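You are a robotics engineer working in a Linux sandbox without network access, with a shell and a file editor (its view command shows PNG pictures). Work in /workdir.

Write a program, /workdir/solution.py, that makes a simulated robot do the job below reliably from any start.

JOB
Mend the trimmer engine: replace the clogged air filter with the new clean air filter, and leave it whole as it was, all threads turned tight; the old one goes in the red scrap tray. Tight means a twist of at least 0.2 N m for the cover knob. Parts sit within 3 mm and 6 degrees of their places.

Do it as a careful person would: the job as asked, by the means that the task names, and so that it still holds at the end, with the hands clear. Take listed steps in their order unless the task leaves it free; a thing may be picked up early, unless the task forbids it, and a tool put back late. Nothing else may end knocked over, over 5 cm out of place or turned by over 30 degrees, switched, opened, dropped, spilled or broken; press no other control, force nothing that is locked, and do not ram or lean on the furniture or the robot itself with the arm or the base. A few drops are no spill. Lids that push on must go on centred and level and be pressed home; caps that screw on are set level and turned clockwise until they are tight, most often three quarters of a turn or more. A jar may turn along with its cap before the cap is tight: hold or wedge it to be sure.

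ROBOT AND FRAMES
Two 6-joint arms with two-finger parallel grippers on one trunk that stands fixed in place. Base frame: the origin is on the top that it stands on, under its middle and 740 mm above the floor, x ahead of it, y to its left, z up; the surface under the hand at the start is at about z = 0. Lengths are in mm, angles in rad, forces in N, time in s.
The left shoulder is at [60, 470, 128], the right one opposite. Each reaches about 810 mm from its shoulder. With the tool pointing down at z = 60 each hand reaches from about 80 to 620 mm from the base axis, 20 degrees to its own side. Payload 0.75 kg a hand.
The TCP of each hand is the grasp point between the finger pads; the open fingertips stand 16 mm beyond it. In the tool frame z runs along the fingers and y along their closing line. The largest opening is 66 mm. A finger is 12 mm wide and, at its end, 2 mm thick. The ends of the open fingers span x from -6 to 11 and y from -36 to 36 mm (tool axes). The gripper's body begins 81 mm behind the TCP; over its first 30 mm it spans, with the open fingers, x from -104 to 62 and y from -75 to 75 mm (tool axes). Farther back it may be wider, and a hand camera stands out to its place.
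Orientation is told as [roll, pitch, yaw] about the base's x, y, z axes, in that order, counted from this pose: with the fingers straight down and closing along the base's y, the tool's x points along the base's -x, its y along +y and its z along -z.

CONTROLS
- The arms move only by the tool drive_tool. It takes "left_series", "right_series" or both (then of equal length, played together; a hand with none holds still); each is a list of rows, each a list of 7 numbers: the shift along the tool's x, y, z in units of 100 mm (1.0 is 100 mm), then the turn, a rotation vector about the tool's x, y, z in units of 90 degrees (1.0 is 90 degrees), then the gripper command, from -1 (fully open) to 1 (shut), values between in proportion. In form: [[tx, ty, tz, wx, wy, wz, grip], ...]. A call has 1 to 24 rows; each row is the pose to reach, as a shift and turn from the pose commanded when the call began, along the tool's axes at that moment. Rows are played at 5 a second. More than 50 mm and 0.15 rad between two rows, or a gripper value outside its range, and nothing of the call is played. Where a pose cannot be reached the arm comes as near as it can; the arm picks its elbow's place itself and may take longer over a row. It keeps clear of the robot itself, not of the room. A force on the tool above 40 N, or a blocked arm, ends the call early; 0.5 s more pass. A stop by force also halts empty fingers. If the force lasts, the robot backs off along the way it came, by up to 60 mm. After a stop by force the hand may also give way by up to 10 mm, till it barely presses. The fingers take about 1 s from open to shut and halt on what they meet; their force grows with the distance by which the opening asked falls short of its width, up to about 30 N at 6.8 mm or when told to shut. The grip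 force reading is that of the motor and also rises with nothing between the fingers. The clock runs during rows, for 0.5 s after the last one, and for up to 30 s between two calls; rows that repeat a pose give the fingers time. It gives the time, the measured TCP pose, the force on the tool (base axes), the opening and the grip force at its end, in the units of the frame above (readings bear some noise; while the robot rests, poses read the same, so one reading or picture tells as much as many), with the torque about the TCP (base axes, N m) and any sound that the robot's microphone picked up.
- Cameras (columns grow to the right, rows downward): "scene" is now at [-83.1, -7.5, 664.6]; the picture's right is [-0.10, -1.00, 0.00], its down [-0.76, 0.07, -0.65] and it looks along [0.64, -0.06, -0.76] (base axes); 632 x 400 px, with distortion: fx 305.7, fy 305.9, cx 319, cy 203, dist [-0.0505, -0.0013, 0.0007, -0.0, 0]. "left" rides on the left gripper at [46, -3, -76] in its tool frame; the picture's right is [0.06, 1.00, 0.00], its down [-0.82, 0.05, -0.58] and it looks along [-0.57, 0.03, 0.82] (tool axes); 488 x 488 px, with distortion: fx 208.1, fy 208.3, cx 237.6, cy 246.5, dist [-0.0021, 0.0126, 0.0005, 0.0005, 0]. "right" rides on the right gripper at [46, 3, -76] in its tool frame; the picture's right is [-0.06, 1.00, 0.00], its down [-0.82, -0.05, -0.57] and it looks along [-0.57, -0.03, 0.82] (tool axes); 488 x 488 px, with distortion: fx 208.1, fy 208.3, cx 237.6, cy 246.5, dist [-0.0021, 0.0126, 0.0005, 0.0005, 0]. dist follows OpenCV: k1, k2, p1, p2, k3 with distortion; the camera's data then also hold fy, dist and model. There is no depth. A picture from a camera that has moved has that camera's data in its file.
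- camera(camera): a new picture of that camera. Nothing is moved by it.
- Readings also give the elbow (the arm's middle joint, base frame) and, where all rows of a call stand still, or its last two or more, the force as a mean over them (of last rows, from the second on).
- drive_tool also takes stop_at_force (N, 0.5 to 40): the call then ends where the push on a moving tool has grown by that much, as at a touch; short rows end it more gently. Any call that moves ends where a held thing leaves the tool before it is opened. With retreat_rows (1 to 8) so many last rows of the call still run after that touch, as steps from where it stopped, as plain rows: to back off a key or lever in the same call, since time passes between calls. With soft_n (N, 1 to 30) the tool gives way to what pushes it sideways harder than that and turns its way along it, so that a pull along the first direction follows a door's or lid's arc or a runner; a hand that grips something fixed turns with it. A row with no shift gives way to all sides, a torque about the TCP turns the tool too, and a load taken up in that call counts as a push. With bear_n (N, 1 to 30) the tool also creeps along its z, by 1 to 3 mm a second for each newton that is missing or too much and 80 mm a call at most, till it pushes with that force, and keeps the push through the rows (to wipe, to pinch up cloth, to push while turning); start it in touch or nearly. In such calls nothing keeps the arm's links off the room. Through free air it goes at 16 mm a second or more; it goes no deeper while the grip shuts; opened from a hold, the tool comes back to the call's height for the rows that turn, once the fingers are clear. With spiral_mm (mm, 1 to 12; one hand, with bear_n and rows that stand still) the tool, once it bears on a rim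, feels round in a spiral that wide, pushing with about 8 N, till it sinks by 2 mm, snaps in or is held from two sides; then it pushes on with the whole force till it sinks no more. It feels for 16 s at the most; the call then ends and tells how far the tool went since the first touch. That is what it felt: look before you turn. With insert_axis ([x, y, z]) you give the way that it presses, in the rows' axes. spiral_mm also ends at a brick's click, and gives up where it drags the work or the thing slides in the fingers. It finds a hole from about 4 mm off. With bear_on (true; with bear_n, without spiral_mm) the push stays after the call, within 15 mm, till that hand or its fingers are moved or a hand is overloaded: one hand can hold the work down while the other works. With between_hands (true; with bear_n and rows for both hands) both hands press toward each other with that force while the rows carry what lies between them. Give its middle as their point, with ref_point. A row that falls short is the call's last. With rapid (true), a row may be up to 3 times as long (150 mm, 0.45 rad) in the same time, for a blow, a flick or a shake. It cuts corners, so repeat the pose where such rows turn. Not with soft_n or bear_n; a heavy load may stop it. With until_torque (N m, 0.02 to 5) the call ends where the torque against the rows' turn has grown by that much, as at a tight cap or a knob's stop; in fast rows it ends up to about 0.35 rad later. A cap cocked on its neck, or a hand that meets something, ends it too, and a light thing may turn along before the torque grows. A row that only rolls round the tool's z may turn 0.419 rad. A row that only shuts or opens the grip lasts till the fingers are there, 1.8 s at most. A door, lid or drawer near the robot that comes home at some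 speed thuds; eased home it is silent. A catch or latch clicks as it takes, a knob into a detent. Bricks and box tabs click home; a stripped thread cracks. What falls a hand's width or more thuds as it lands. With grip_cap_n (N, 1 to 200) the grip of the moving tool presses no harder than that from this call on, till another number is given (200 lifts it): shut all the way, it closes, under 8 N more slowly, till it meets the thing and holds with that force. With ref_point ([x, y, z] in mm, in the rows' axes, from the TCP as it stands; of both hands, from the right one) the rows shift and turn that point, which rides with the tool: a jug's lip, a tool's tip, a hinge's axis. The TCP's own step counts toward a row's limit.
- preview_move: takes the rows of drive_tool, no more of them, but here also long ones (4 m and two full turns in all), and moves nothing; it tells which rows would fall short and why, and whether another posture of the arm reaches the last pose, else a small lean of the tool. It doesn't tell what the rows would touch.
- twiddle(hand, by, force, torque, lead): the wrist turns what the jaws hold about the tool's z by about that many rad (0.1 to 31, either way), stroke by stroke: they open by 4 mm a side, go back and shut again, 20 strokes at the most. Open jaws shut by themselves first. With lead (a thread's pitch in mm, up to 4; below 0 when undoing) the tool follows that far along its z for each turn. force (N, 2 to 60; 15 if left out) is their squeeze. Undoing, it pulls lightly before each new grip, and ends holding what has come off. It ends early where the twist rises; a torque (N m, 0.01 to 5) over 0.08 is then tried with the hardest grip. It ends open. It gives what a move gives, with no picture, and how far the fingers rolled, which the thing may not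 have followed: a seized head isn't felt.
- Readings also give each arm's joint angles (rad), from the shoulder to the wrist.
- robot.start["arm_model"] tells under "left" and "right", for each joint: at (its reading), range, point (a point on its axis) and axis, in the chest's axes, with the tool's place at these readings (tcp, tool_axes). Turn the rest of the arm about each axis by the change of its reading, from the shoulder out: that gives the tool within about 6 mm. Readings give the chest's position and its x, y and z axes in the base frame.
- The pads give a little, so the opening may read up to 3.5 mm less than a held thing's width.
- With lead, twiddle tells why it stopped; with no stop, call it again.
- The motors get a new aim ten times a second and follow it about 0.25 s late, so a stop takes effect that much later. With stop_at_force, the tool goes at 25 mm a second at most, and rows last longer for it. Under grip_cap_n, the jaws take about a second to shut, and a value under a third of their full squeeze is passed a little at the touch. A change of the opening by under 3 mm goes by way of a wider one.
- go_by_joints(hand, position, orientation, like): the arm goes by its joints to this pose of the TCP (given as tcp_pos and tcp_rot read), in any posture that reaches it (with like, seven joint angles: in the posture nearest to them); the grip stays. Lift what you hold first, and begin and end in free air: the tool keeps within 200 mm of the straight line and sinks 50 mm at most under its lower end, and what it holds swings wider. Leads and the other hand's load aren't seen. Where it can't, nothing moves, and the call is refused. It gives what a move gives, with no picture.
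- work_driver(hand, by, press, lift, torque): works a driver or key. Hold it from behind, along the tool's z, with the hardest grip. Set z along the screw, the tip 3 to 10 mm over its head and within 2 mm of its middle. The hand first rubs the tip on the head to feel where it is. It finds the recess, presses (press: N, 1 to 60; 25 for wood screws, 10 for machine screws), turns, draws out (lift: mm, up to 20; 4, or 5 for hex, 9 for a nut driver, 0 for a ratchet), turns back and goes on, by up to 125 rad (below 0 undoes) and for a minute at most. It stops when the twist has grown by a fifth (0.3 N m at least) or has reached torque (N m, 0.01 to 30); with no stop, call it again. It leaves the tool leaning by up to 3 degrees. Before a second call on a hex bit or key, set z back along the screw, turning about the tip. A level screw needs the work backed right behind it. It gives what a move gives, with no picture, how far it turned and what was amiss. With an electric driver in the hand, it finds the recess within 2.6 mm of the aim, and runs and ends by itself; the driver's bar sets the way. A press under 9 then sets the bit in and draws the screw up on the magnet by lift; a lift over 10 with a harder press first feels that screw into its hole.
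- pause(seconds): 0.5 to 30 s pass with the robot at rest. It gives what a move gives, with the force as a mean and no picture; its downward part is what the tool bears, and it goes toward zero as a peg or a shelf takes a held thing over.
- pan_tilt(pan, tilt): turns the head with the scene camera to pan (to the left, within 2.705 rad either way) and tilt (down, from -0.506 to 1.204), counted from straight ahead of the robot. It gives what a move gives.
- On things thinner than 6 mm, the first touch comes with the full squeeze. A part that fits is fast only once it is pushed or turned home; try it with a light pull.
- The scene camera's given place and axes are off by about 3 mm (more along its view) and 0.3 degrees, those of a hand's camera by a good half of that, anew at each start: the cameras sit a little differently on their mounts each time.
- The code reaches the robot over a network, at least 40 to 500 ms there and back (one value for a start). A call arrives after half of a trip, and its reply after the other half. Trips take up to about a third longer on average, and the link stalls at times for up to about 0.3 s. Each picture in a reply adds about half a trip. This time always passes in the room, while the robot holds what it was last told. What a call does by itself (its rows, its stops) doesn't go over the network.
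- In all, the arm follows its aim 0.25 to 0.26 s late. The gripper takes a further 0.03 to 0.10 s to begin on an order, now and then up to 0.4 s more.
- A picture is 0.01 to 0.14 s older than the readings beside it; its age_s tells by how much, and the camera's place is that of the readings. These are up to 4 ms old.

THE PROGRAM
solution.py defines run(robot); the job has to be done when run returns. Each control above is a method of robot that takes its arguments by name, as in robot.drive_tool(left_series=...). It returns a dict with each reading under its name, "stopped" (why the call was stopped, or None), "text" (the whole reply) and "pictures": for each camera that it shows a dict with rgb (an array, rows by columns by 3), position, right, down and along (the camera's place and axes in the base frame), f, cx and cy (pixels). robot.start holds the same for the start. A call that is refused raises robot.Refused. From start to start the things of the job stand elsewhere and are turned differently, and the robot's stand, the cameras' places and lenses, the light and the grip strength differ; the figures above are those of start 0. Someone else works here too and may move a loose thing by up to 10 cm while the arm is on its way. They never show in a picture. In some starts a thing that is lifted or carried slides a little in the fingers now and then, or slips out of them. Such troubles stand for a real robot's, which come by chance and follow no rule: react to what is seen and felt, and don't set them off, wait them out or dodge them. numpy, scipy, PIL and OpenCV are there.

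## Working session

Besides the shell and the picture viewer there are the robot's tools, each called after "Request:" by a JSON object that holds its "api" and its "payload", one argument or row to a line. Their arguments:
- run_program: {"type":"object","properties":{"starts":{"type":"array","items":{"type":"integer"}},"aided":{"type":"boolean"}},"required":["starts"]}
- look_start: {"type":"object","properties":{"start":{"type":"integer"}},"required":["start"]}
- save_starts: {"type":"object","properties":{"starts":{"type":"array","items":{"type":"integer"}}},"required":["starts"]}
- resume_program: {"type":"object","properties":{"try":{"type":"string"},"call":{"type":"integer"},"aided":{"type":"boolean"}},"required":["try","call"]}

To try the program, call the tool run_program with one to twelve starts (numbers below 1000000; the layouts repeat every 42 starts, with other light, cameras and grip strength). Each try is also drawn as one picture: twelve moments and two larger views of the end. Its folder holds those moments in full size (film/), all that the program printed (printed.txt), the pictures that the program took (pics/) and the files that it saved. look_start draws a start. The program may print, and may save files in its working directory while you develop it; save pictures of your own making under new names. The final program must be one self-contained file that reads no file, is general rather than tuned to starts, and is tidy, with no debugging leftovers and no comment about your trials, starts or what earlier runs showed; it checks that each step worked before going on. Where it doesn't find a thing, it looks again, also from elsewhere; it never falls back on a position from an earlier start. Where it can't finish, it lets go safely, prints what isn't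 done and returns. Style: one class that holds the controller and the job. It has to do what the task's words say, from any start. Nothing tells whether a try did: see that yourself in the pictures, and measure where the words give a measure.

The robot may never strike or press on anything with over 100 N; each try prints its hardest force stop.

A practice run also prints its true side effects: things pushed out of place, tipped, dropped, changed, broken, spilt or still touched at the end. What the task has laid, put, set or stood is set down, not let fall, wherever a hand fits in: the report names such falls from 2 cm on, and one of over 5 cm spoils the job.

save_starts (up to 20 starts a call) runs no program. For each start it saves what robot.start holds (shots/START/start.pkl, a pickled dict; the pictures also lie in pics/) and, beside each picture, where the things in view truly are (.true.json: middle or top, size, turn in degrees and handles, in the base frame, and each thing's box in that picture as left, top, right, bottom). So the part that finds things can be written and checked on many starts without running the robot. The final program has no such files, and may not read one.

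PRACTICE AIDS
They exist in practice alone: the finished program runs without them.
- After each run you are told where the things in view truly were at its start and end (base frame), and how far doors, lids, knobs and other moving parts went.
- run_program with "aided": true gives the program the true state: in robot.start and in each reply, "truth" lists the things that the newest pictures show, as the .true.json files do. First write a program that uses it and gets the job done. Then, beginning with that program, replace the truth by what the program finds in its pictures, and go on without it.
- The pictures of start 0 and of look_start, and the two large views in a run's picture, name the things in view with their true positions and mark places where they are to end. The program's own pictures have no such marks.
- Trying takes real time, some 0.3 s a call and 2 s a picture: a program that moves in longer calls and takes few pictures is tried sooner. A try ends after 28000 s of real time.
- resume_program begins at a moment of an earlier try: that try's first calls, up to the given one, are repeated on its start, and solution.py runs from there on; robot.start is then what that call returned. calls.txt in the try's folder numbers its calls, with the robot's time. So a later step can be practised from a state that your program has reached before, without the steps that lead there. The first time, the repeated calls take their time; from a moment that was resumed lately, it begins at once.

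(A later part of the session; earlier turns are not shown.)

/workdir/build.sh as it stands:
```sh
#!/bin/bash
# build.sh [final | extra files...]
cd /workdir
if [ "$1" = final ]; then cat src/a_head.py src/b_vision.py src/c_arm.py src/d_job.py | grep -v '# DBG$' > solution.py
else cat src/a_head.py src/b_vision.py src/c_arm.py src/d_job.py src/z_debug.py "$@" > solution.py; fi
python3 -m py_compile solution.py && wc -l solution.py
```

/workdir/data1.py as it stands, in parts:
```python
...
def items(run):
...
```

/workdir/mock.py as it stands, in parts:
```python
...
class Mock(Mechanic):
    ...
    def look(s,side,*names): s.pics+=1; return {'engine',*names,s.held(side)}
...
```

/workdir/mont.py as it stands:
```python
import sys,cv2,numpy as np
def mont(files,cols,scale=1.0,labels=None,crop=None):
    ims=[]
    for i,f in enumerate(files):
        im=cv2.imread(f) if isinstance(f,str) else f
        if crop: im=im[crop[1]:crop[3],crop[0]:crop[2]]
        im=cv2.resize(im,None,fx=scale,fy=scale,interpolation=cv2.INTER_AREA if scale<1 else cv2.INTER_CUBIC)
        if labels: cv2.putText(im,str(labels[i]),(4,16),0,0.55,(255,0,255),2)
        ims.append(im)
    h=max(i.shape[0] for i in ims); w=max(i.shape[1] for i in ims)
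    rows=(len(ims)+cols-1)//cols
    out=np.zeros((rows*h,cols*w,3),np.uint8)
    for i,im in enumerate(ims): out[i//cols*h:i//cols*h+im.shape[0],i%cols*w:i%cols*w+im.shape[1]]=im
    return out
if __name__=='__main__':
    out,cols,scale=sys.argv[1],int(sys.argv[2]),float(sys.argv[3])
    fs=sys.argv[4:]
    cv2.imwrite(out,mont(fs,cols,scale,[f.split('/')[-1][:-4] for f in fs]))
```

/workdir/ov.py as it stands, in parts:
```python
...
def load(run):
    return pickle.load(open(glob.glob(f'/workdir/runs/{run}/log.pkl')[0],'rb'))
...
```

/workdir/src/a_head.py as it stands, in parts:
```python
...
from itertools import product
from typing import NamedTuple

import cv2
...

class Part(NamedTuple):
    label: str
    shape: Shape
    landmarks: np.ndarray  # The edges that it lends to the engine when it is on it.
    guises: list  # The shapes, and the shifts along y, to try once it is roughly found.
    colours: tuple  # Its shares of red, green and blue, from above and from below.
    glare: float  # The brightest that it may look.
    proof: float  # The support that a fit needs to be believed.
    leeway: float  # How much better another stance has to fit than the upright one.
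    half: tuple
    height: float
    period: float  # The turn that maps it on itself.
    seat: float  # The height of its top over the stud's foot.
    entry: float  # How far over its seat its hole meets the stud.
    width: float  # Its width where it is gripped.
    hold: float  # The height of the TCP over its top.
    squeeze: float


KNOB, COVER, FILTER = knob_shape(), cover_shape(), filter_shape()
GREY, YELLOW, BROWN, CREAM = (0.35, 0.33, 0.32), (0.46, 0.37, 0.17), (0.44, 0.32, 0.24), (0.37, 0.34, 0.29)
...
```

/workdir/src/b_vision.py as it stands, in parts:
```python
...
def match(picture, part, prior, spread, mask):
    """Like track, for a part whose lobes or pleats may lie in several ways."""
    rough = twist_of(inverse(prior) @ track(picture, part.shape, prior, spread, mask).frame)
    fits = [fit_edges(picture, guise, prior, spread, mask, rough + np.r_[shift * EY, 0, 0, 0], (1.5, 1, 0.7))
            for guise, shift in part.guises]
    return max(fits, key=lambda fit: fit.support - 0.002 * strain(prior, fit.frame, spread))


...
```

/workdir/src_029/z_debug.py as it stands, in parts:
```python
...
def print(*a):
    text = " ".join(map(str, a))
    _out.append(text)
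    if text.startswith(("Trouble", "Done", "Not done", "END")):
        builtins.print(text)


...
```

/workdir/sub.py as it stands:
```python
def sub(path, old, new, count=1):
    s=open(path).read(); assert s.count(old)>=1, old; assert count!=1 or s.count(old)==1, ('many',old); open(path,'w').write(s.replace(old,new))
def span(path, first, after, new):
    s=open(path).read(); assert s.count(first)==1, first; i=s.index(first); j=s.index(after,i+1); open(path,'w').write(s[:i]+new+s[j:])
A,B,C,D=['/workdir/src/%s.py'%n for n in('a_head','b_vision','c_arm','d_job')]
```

```bash
cd /workdir && for s in 213 217 214 215; do echo "== $s"; grep -n "Trouble" -B7 -A10 runs/031_start$s/debug.txt | grep -v "^.*    p[0-9]* engine" | cut -c1-170 | head -42; done
```

```text
== 213
247-    p170 cover/table sup 0.88 n 138 strain 0 [ 0.09 -0.17  0.1 ] [-0.21 -0.02  0.11]
248-    d171 t279 l to [491. 210.  52.] err [-0.7  -0.21 -2.61] [ 0.12  0.01 -0.11] F [2.5, -1.0, 3.6] w 65.9 n 3 
250-    p172 cover/table sup 0.86 n 138 strain 0 [0.01 0.33 0.08] [-0.12 -0.04 -0.05]
251-    d173 t281 l to [491. 210.  26.] err [-0.61 -1.04  1.4 ] [0.26 0.04 0.63] F [0.0, -0.8, 3.4] w 65.9 n 5 
252-[lift_off left cover] n=174 t=282
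253-    ! 175 ['stopped in row 8 (left hand): the held thing left the tool; the commanded pose is now the measured one']
254:Trouble when trying to fit the cover: the cover has left the fingers
255-STEP draw the hands back at n=175 t=284 cpu=34 wall=450
256-[draw_back ] n=175 t=284
257-    d177 t288 l to [490. 208. 124.] err [-1.22  0.83  0.28] [-0.32 -0.09  0.03] F [1.5, -0.2, -5.5] w 65.7 n 7 
258-STEP find the cover at n=177 t=288 cpu=34 wall=452
259-[search cover] n=177 t=288
260-    d178 t291 l to [474. 220. 200.] err [-0.45 -0.66  4.37] [-0.   -0.51  0.14] F [1.2, -0.3, -6.1] w 65.7 n 9 
262-   places [(0.75, array([489., 210.]), array([ 0., -0.,  1.])), (0.47, array([484., 212.]), array([-0., -0., -1.])), (0.43, array([450., 208.]), array([ 0.,  1., -0.]
263-[visit cover] n=179 t=291
264-    d180 t295 l to [472. 220. 130.] err [ 0.2  -0.53  4.82] [ 0.1  -0.56 -0.27] F [1.0, -2.4, 4.0] w 65.7 n 3 
== 217
97-    d77 t167 l to [291.  53. 240.] err [-1.13 -0.01 -1.25] [-0.86 -0.25  0.07] F [8.8, -14.7, 6.1] w 65.8 n 17 
99-    d79 t169 l to [292.  52. 191.] err [-0.92 -0.75 -0.78] [-0.2   0.13  0.2 ] F [8.3, -13.4, 3.6] w 65.8 n 3 
101-    d81 t172 l to [292.  53. 165.] err [-0.64  0.93 -0.66] [-0.13  0.04  0.07] F [6.2, -13.5, 2.6] w 65.8 n 5 
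102-[lift_off left cover] n=82 t=174
103-    ! 83 ['stopped in row 12 (left hand): the held thing left the tool; the commanded pose is now the measured one']
104:Trouble when trying to lay the cover aside: the cover has left the fingers
105-STEP draw the hands back at n=83 t=178 cpu=18 wall=246
106-[draw_back ] n=83 t=178
107-    d85 t182 l to [291.  55. 282.] err [-0.19  0.98  0.92] [ 0.06 -0.27 -0.05] F [-7.7, 12.8, -9.7] w 65.9 n 6 
108-STEP find the cover at n=85 t=182 cpu=18 wall=250
109-[search cover] n=85 t=182
110-[visit_stud cover] n=85 t=182
111-    d86 t184 l to [282.  70. 237.] err [0.53 0.4  2.1 ] [-0.   -0.05  0.01] F [6.8, -13.0, 5.2] w 65.9 n 4 
112-    wide 0.51 0.52
114-    p87 old/engine sup 0.38 n 197 strain 25 [ 1.88 -0.69 13.27] [-1.04 -0.67 -4.95]
== 214
332-[reach_for left knob] n=216 t=321
333-    d217 t326 l to [489. 291.  98.] err [-1.77  1.04 -1.48] [ 0.54  0.2  -0.07] F [2.5, -0.7, 2.6] w 66.0 n 17 
335-    p218 knob/table sup 0.60 n 63 strain 0 [-0.32  0.55  0.34] [-0.    0.1  -1.97]
336-    d219 t328 l to [490. 291.  49.] err [-2.79 -2.11 -2.98] [0.04 0.65 0.15] F [1.8, -0.7, 2.7] w 49.6 n 3 
338-    p220 knob/table sup 0.03 n 62 strain 0 [-0.25  0.25  0.15] [0.12 0.11 0.21]
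339:Trouble when trying to start the knob on its thread: the knob isn't where it was
340-STEP draw the hands back at n=220 t=328 cpu=46 wall=524
341-[draw_back ] n=220 t=328
342-    d222 t331 l to [486. 289. 105.] err [-0.51  1.05 -1.39] [-0.24  0.19  0.07] F [-0.2, -0.1, -4.9] w 65.7 n 6 
343-STEP find the knob at n=222 t=331 cpu=46 wall=527
344-[search knob] n=222 t=331
345-    d223 t333 l to [471. 299. 200.] err [-1.13 -1.27 -1.02] [0.31 0.2  0.04] F [-0.2, 0.0, -5.0] w 65.7 n 4 
347-   places [(0.53, array([477., 212.]), array([0., 0., 1.])), (0.46, array([475., 217.]), array([-0., -1., -0.])), (0.45, array([483., 207.]), array([-0.,  1.,  0.])),
348-[visit knob] n=224 t=333
349-    d225 t335 l to [460. 222. 122.] err [ 0.59 -1.15 -1.36] [-0.19 -0.2  -0.11] F [1.6, -0.8, 3.2] w 65.7 n 4 
--
358-[reach_for left knob] n=226 t=335
359-    d227 t344 l to [479. 209.  98.] err [ 0.9  -0.81  0.68] [0.46 0.06 0.03] F [-10.2, 5.4, -2.1] w 65.7 n 10 
361-    p228 knob/table sup 0.52 n 64 strain 4 [ 3.03  2.26 -0.53] [ 0.24 -0.18 -3.03]
362-    d229 t347 l to [476. 207.  49.] err [-0.14  0.9  -0.67] [ 0.1  -0.17  0.11] F [2.7, -1.5, 3.0] w 50.5 n 3 
364-    p230 knob/table sup 0.47 n 64 strain 5 [-0.62  0.19  1.82] [0.08 0.61 9.06]
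365:Trouble when trying to start the knob on its thread: the knob isn't where it was
366-STEP draw the hands back at n=230 t=347 cpu=54 wall=555
367-[draw_back ] n=230 t=347
368-    d232 t350 l to [475. 209. 107.] err [-0.35 -0.18 -2.02] [0.06 0.02 0.13] F [0.2, 0.0, -5.7] w 66.0 n 6 
369-STEP find the knob at n=232 t=350 cpu=54 wall=558
370-[search knob] n=232 t=350
371-    d233 t353 l to [459. 218. 200.] err [-1.3  -0.94  1.16] [ 0.07  0.18 -0.15] F [1.7, -0.6, -4.9] w 66.0 n 10 
373-   places [(0.58, array([475., 211.]), array([-0., -0.,  1.])), (0.47, array([470., 213.]), array([-0., -1.,  0.])), (0.39, array([476., 211.]), array([-0.,  1., -0.]
374-[visit knob] n=234 t=353
375-    d235 t355 l to [458. 221. 121.] err [-2.07  0.05 -1.5 ] [-0.05 -0.01  0.35] F [1.2, -0.5, 3.3] w 66.0 n 3 
== 215
279-    p189 knob/table sup 0.83 n 62 strain 1 [ 0.03 -0.29 -0.2 ] [-0.3   0.06 -0.23]
280-    d190 t354 l to [410. 188.  23.] err [-1.4   1.9  -2.89] [0.03 0.97 0.31] F [-2.0, 1.3, 2.2] w 50.1 n 1 
282-    p191 knob/table sup 0.79 n 62 strain 1 [-0.34  0.08  0.31] [0.23 0.1  0.03]
283-    d192 t356 l to [410. 188.  23.] err [-1.9   1.39 -4.74] [-0.05  0.44 -0.14] F [7.4, -6.4, -2.6] w 50.1 n 1 
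285-    p193 knob/table sup 0.81 n 62 strain 0 [-0.12 -0.12  0.24] [-0.08  0.05 -0.36]
286:Trouble when trying to start the knob on its thread: the hand doesn't come to rest over the knob
287-STEP draw the hands back at n=193 t=356 cpu=36 wall=503
288-[draw_back ] n=193 t=356
289-    d195 t360 l to [408. 189.  79.] err [-2.44 -0.33 -0.05] [-0.09 -0.09  0.09] F [0.5, -0.7, -5.5] w 65.9 n 6 
290-STEP start the knob on its thread at n=195 t=360 cpu=36 wall=506
291-[plan knob] n=195 t=360
292-   -> ['left', ([0.0, 0.0, 3.0], 0, [0.0, 0.0]), ([181.0, 69.0, 196.0], -170, [0.0, 0.0]), True] 0.4s
293-[reach_for left knob] n=195 t=360
294-    d196 t362 l to [410. 188.  98.] err [-1.54 -1.91  0.49] [-0.03  0.2  -0.08] F [0.6, -1.7, -4.8] w 65.9 n 1 
296-    p197 knob/table sup 0.87 n 63 strain 0 [ 0.91  0.27 -0.21] [ 0.17  0.23 -0.14]
```

```bash
cd /workdir && cat > a17.py <<'E'
from ov import *
for run in sys.argv[1:]:
    L=load(run); ns=sorted(L['snaps']); out=[]
    for n in ns:
        s=pickle.loads(L['snaps'][n]); e=s['state'][18:22]
        out.append(f"{n}:({e[0]:.0f},{e[1]:.0f},{np.degrees(e[3]):.0f})")
    tq=[l for l in open(f'runs/{run}/debug.txt') if ' tq ' in l]
    print(run[9:],*out[2:], '| tq', max(float(l.split(']')[0].split(',')[-1]) for l in tq), len(tq))
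E
python3 a17.py $(ls runs | grep ^031)
```

```text
212 12:(165,97,-75) 70:(163,97,-72) 78:(163,97,-72) 97:(163,97,-72) 121:(162,94,-73) 150:(161,95,-73) 187:(162,95,-73) 218:(161,97,-73) 278:(161,98,-73) 281:(161,98,-73) | tq 0.33 4
213 12:(244,94,-72) 67:(244,94,-72) 75:(244,94,-72) 91:(244,95,-72) 136:(243,94,-72) 167:(243,94,-72) 175:(243,94,-72) 177:(243,94,-72) 181:(244,94,-72) 209:(244,93,-72) 237:(244,93,-72) 303:(245,95,-72) 306:(245,95,-72) | tq 0.31 6
214 12:(348,81,-115) 68:(346,83,-114) 76:(347,83,-114) 97:(348,81,-115) 152:(348,81,-115) 183:(349,81,-115) 216:(348,82,-115) 220:(348,82,-115) 222:(348,82,-115) 226:(348,81,-115) 230:(348,81,-115) 232:(348,81,-115) 236:(348,81,-115) 261:(346,84,-115) 322:(345,85,-115) 325:(345,85,-115) | tq 0.34 4
215 12:(181,72,-58) 68:(180,72,-57) 76:(180,72,-57) 95:(181,70,-56) 115:(181,69,-57) 140:(181,69,-57) 171:(181,69,-57) 193:(181,69,-57) 195:(181,69,-57) 229:(180,71,-57) 288:(178,76,-59) 291:(178,76,-59) | tq 0.31 4
216 12:(255,25,-97) 73:(256,24,-98) 81:(256,25,-97) 102:(256,26,-96) 122:(253,24,-96) 145:(252,25,-96) 171:(253,25,-96) 205:(253,25,-96) 263:(253,26,-96) 266:(253,26,-96) | tq 0.32 2
217 12:(293,48,-132) 68:(291,53,-131) 76:(291,53,-131) 83:(292,53,-131) 85:(292,53,-131) 87:(291,52,-130) 112:(291,53,-130) 165:(292,53,-130) 189:(292,53,-130) 224:(292,52,-130) 246:(290,54,-130) 305:(292,56,-130) 308:(292,55,-130) | tq 0.33 6
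218 12:(221,83,-49) 69:(221,84,-49) 77:(221,85,-49) 100:(222,84,-49) 124:(220,83,-50) 156:(220,84,-50) 180:(220,83,-50) 203:(220,84,-50) 259:(220,85,-50) 262:(220,85,-50) | tq 0.31 5
219 12:(194,89,-63) 68:(194,89,-64) 76:(194,89,-64) 95:(194,88,-64) 125:(194,87,-64) 151:(193,88,-64) 178:(194,87,-64) 211:(193,88,-64) 273:(192,90,-65) 276:(192,90,-65) | tq 0.32 8
220 12:(238,111,-92) 74:(238,116,-90) 82:(239,116,-90) 98:(239,117,-89) 140:(240,118,-88) 175:(240,118,-88) 210:(240,118,-89) 244:(240,119,-89) 308:(239,121,-88) 311:(239,121,-88) | tq 0.36 8
221 12:(202,134,-63) 68:(201,135,-62) 76:(201,135,-62) 97:(202,135,-62) 135:(202,134,-63) 159:(202,134,-63) 196:(202,133,-63) 227:(202,134,-64) 295:(201,135,-64) 298:(201,135,-64) | tq 0.32 7
222 12:(291,137,-37) 68:(290,138,-37) 76:(291,138,-37) 92:(291,138,-37) 112:(291,138,-38) 140:(291,138,-38) 163:(291,138,-38) 190:(291,138,-38) 251:(290,138,-38) 256:(290,139,-38) | tq 0.32 8
223 12:(354,55,-156) 78:(354,59,-156) 86:(354,60,-156) 102:(355,59,-156) 143:(355,60,-157) 168:(355,60,-157) 205:(355,60,-157) 239:(354,60,-157) 310:(353,64,-156) 313:(353,64,-156) | tq 0.33 10
```

```bash
cd /workdir && grep "knob/table" runs/031_start214/debug.txt | cut -c1-50 | tr '\n' ';'; echo; for r in $(ls runs | grep -E '^(031)'); do python3 - $r <<'E'
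import sys,re,collections,numpy as np
d=collections.defaultdict(list)
for l in open(f'/workdir/runs/{sys.argv[1]}/debug.txt'):
    m=re.match(r'\s+p\d+ (\w+)/(\w*) sup ([\d.]+) n (\d+)',l)
    if m: d[m[1]+'/'+{'left':'h','right':'h'}.get(m[2],m[2][:1])].append(float(m[3]))
print(sys.argv[1][9:],*[f"{k} {np.min(v):.2f}/{np.median(v):.2f}" for k,v in sorted(d.items())])
E
done; rm -f v/a.png; python3 ov.py 031_start214 3 3 160,170,320,330 218 228 230
```

```text
    p76 knob/table sup 0.68 n 62 strain 0 [ 0.68 -;    p218 knob/table sup 0.60 n 63 strain 0 [-0.32 ;    p220 knob/table sup 0.03 n 62 strain 0 [-0.25 ;    p226 knob/table sup 0.60 n 63 strain 0 [-0.29 ;    p228 knob/table sup 0.52 n 64 strain 4 [ 3.03 ;    p230 knob/table sup 0.47 n 64 strain 5 [-0.62 ;    p236 knob/table sup 0.67 n 64 strain 0 [ 0.03 ;    p238 knob/table sup 0.71 n 64 strain 0 [-0.47 ;    p240 knob/table sup 0.69 n 64 strain 0 [ 0.01 ;
212 cover/e 0.64/0.74 cover/h 0.80/0.87 cover/t 0.77/0.83 engine/ 0.00/0.82 knob/e 0.89/0.91 knob/h 0.86/0.97 knob/t 0.75/0.80 new/e 0.82/0.82 new/h 0.81/0.86 new/t 0.87/0.90 old/h 0.84/0.91 old/t 0.90/0.91 tray/ 0.90/0.90
213 cover/e 0.63/0.69 cover/h 0.74/0.77 cover/t 0.75/0.83 engine/ 0.00/0.74 knob/e 0.71/0.88 knob/h 0.92/0.94 knob/t 0.72/0.74 new/e 0.84/0.84 new/h 0.87/0.91 new/t 0.85/0.89 old/h 0.86/0.95 old/t 0.86/0.96 tray/ 0.94/0.94
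214 cover/e 0.58/0.65 cover/h 0.75/0.82 cover/t 0.72/0.77 engine/ 0.00/0.76 knob/e 0.73/0.87 knob/h 0.78/0.85 knob/t 0.03/0.60 new/e 0.85/0.85 new/h 0.82/0.87 new/t 0.78/0.81 old/h 0.78/0.94 old/t 0.78/0.95 tray/ 0.94/0.94
215 cover/e 0.72/0.79 cover/h 0.75/0.85 cover/t 0.78/0.83 engine/ 0.00/0.78 knob/e 0.90/0.93 knob/h 0.91/0.92 knob/t 0.79/0.83 new/e 0.82/0.82 new/h 0.80/0.86 new/t 0.91/0.92 old/h 0.93/0.94 old/t 0.92/0.93 tray/ 0.92/0.92
216 cover/e 0.72/0.77 cover/h 0.77/0.81 cover/t 0.88/0.90 engine/ 0.00/0.85 knob/e 0.89/0.94 knob/h 0.97/0.99 knob/t 0.80/0.83 new/e 0.90/0.90 new/h 0.89/0.93 new/t 0.91/0.93 old/h 0.86/0.91 old/t 0.88/0.88 tray/ 0.86/0.86
217 cover/e 0.69/0.82 cover/h 0.84/0.86 cover/t 0.84/0.87 engine/ 0.00/0.75 knob/e 0.74/0.88 knob/h 0.72/0.88 knob/t 0.61/0.61 new/e 0.84/0.84 new/h 0.81/0.86 new/t 0.84/0.86 old/e 0.38/0.38 old/h 0.69/0.88 old/t 0.70/0.73 tray/ 0.89/0.89
218 cover/e 0.78/0.80 cover/h 0.80/0.84 cover/t 0.89/0.94 engine/ 0.00/0.84 knob/e 0.88/0.93 knob/h 0.83/0.94 knob/t 0.71/0.72 new/e 0.86/0.86 new/h 0.84/0.89 new/t 0.88/0.90 old/h 0.89/0.92 old/t 0.88/0.90 tray/ 0.91/0.91
219 cover/e 0.71/0.77 cover/h 0.84/0.88 cover/t 0.87/0.91 engine/ 0.00/0.86 knob/e 0.77/0.93 knob/h 0.84/0.91 knob/t 0.76/0.82 new/e 0.88/0.88 new/h 0.87/0.90 new/t 0.87/0.90 old/h 0.83/0.92 old/t 0.87/0.87 tray/ 0.85/0.85
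220 cover/e 0.70/0.75 cover/h 0.77/0.81 cover/t 0.85/0.90 engine/ 0.00/0.82 knob/e 0.86/0.92 knob/h 0.90/0.95 knob/t 0.76/0.78 new/e 0.82/0.82 new/h 0.80/0.84 new/t 0.88/0.89 old/h 0.90/0.93 old/t 0.89/0.92 tray/ 0.91/0.91
221 cover/e 0.70/0.75 cover/h 0.79/0.82 cover/t 0.86/0.88 engine/ 0.00/0.82 knob/e 0.90/0.92 knob/h 0.87/0.96 knob/t 0.72/0.78 new/e 0.81/0.81 new/h 0.79/0.85 new/t 0.88/0.90 old/h 0.91/0.95 old/t 0.90/0.92 tray/ 0.95/0.95
222 cover/e 0.64/0.72 cover/h 0.80/0.84 cover/t 0.92/0.92 engine/ 0.00/0.82 knob/e 0.86/0.91 knob/h 0.78/0.88 knob/t 0.72/0.73 new/e 0.88/0.88 new/h 0.82/0.86 new/t 0.85/0.90 old/h 0.81/0.87 old/t 0.91/0.91 tray/ 0.97/0.97
223 cover/e 0.74/0.78 cover/h 0.81/0.83 cover/t 0.85/0.90 engine/ 0.00/0.85 knob/e 0.84/0.91 knob/h 0.89/0.95 knob/t 0.78/0.80 new/e 0.83/0.83 new/h 0.85/0.94 new/t 0.89/0.92 old/h 0.87/0.92 old/t 0.84/0.85 tray/ 0.91/0.91
```

View /workdir/v/a.png

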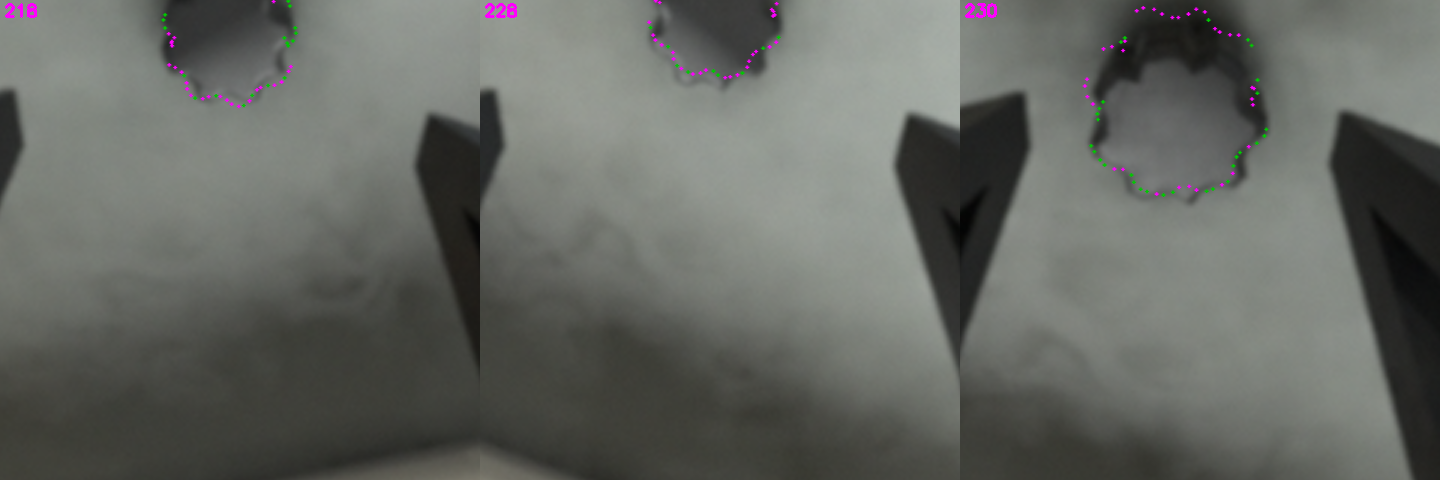

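```bash
cd /workdir && python3 - <<'E'
from sub import *
span(A,'class Part(NamedTuple):','KNOB, COVER, FILTER =','''Part = namedtuple("Part", [
    "label",
    "shape",
    "landmarks",  # The edges that it lends to the engine when it is on it.
    "guises",  # The shapes, and the shifts along y, to try once it is roughly found.
    "colours",  # Its shares of red, green and blue, from above and from below.
    "glare",  # The brightest that it may look.
    "proof",  # The support that a fit needs to be believed.
    "leeway",  # How much better another stance has to fit than the upright one.
    "half",  # Half its size along x and y.
    "height",
    "period",  # The turn that maps it on itself.
    "seat",  # The height of its top over the stud's foot.
    "entry",  # How far over its seat its hole meets the stud.
    "width",  # Its width where it is gripped.
    "hold",  # The height of the TCP over its top.
    "squeeze",  # The force with which it is gripped.
])

''')
sub(A,"from typing import NamedTuple\n","")
E
grep -n "NamedTuple\|^class" src/[a-d]_*.py; ./build.sh src/x3.py; python3 mock.py 7 | cut -c1-150
```

```text
src/d_job.py:25:class Mechanic:
2166 solution.py
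Done: the clean filter is in and the knob is tight.
7 l 0.00 5.3 kL>490,190 cL>210,250 oL0.20>110,150 oR0.20>248,-259 nL>293,48 cL>293,48 kL>293,48 t223 47 (33, 'right', 'old', array([103.,  52., 280.])
```

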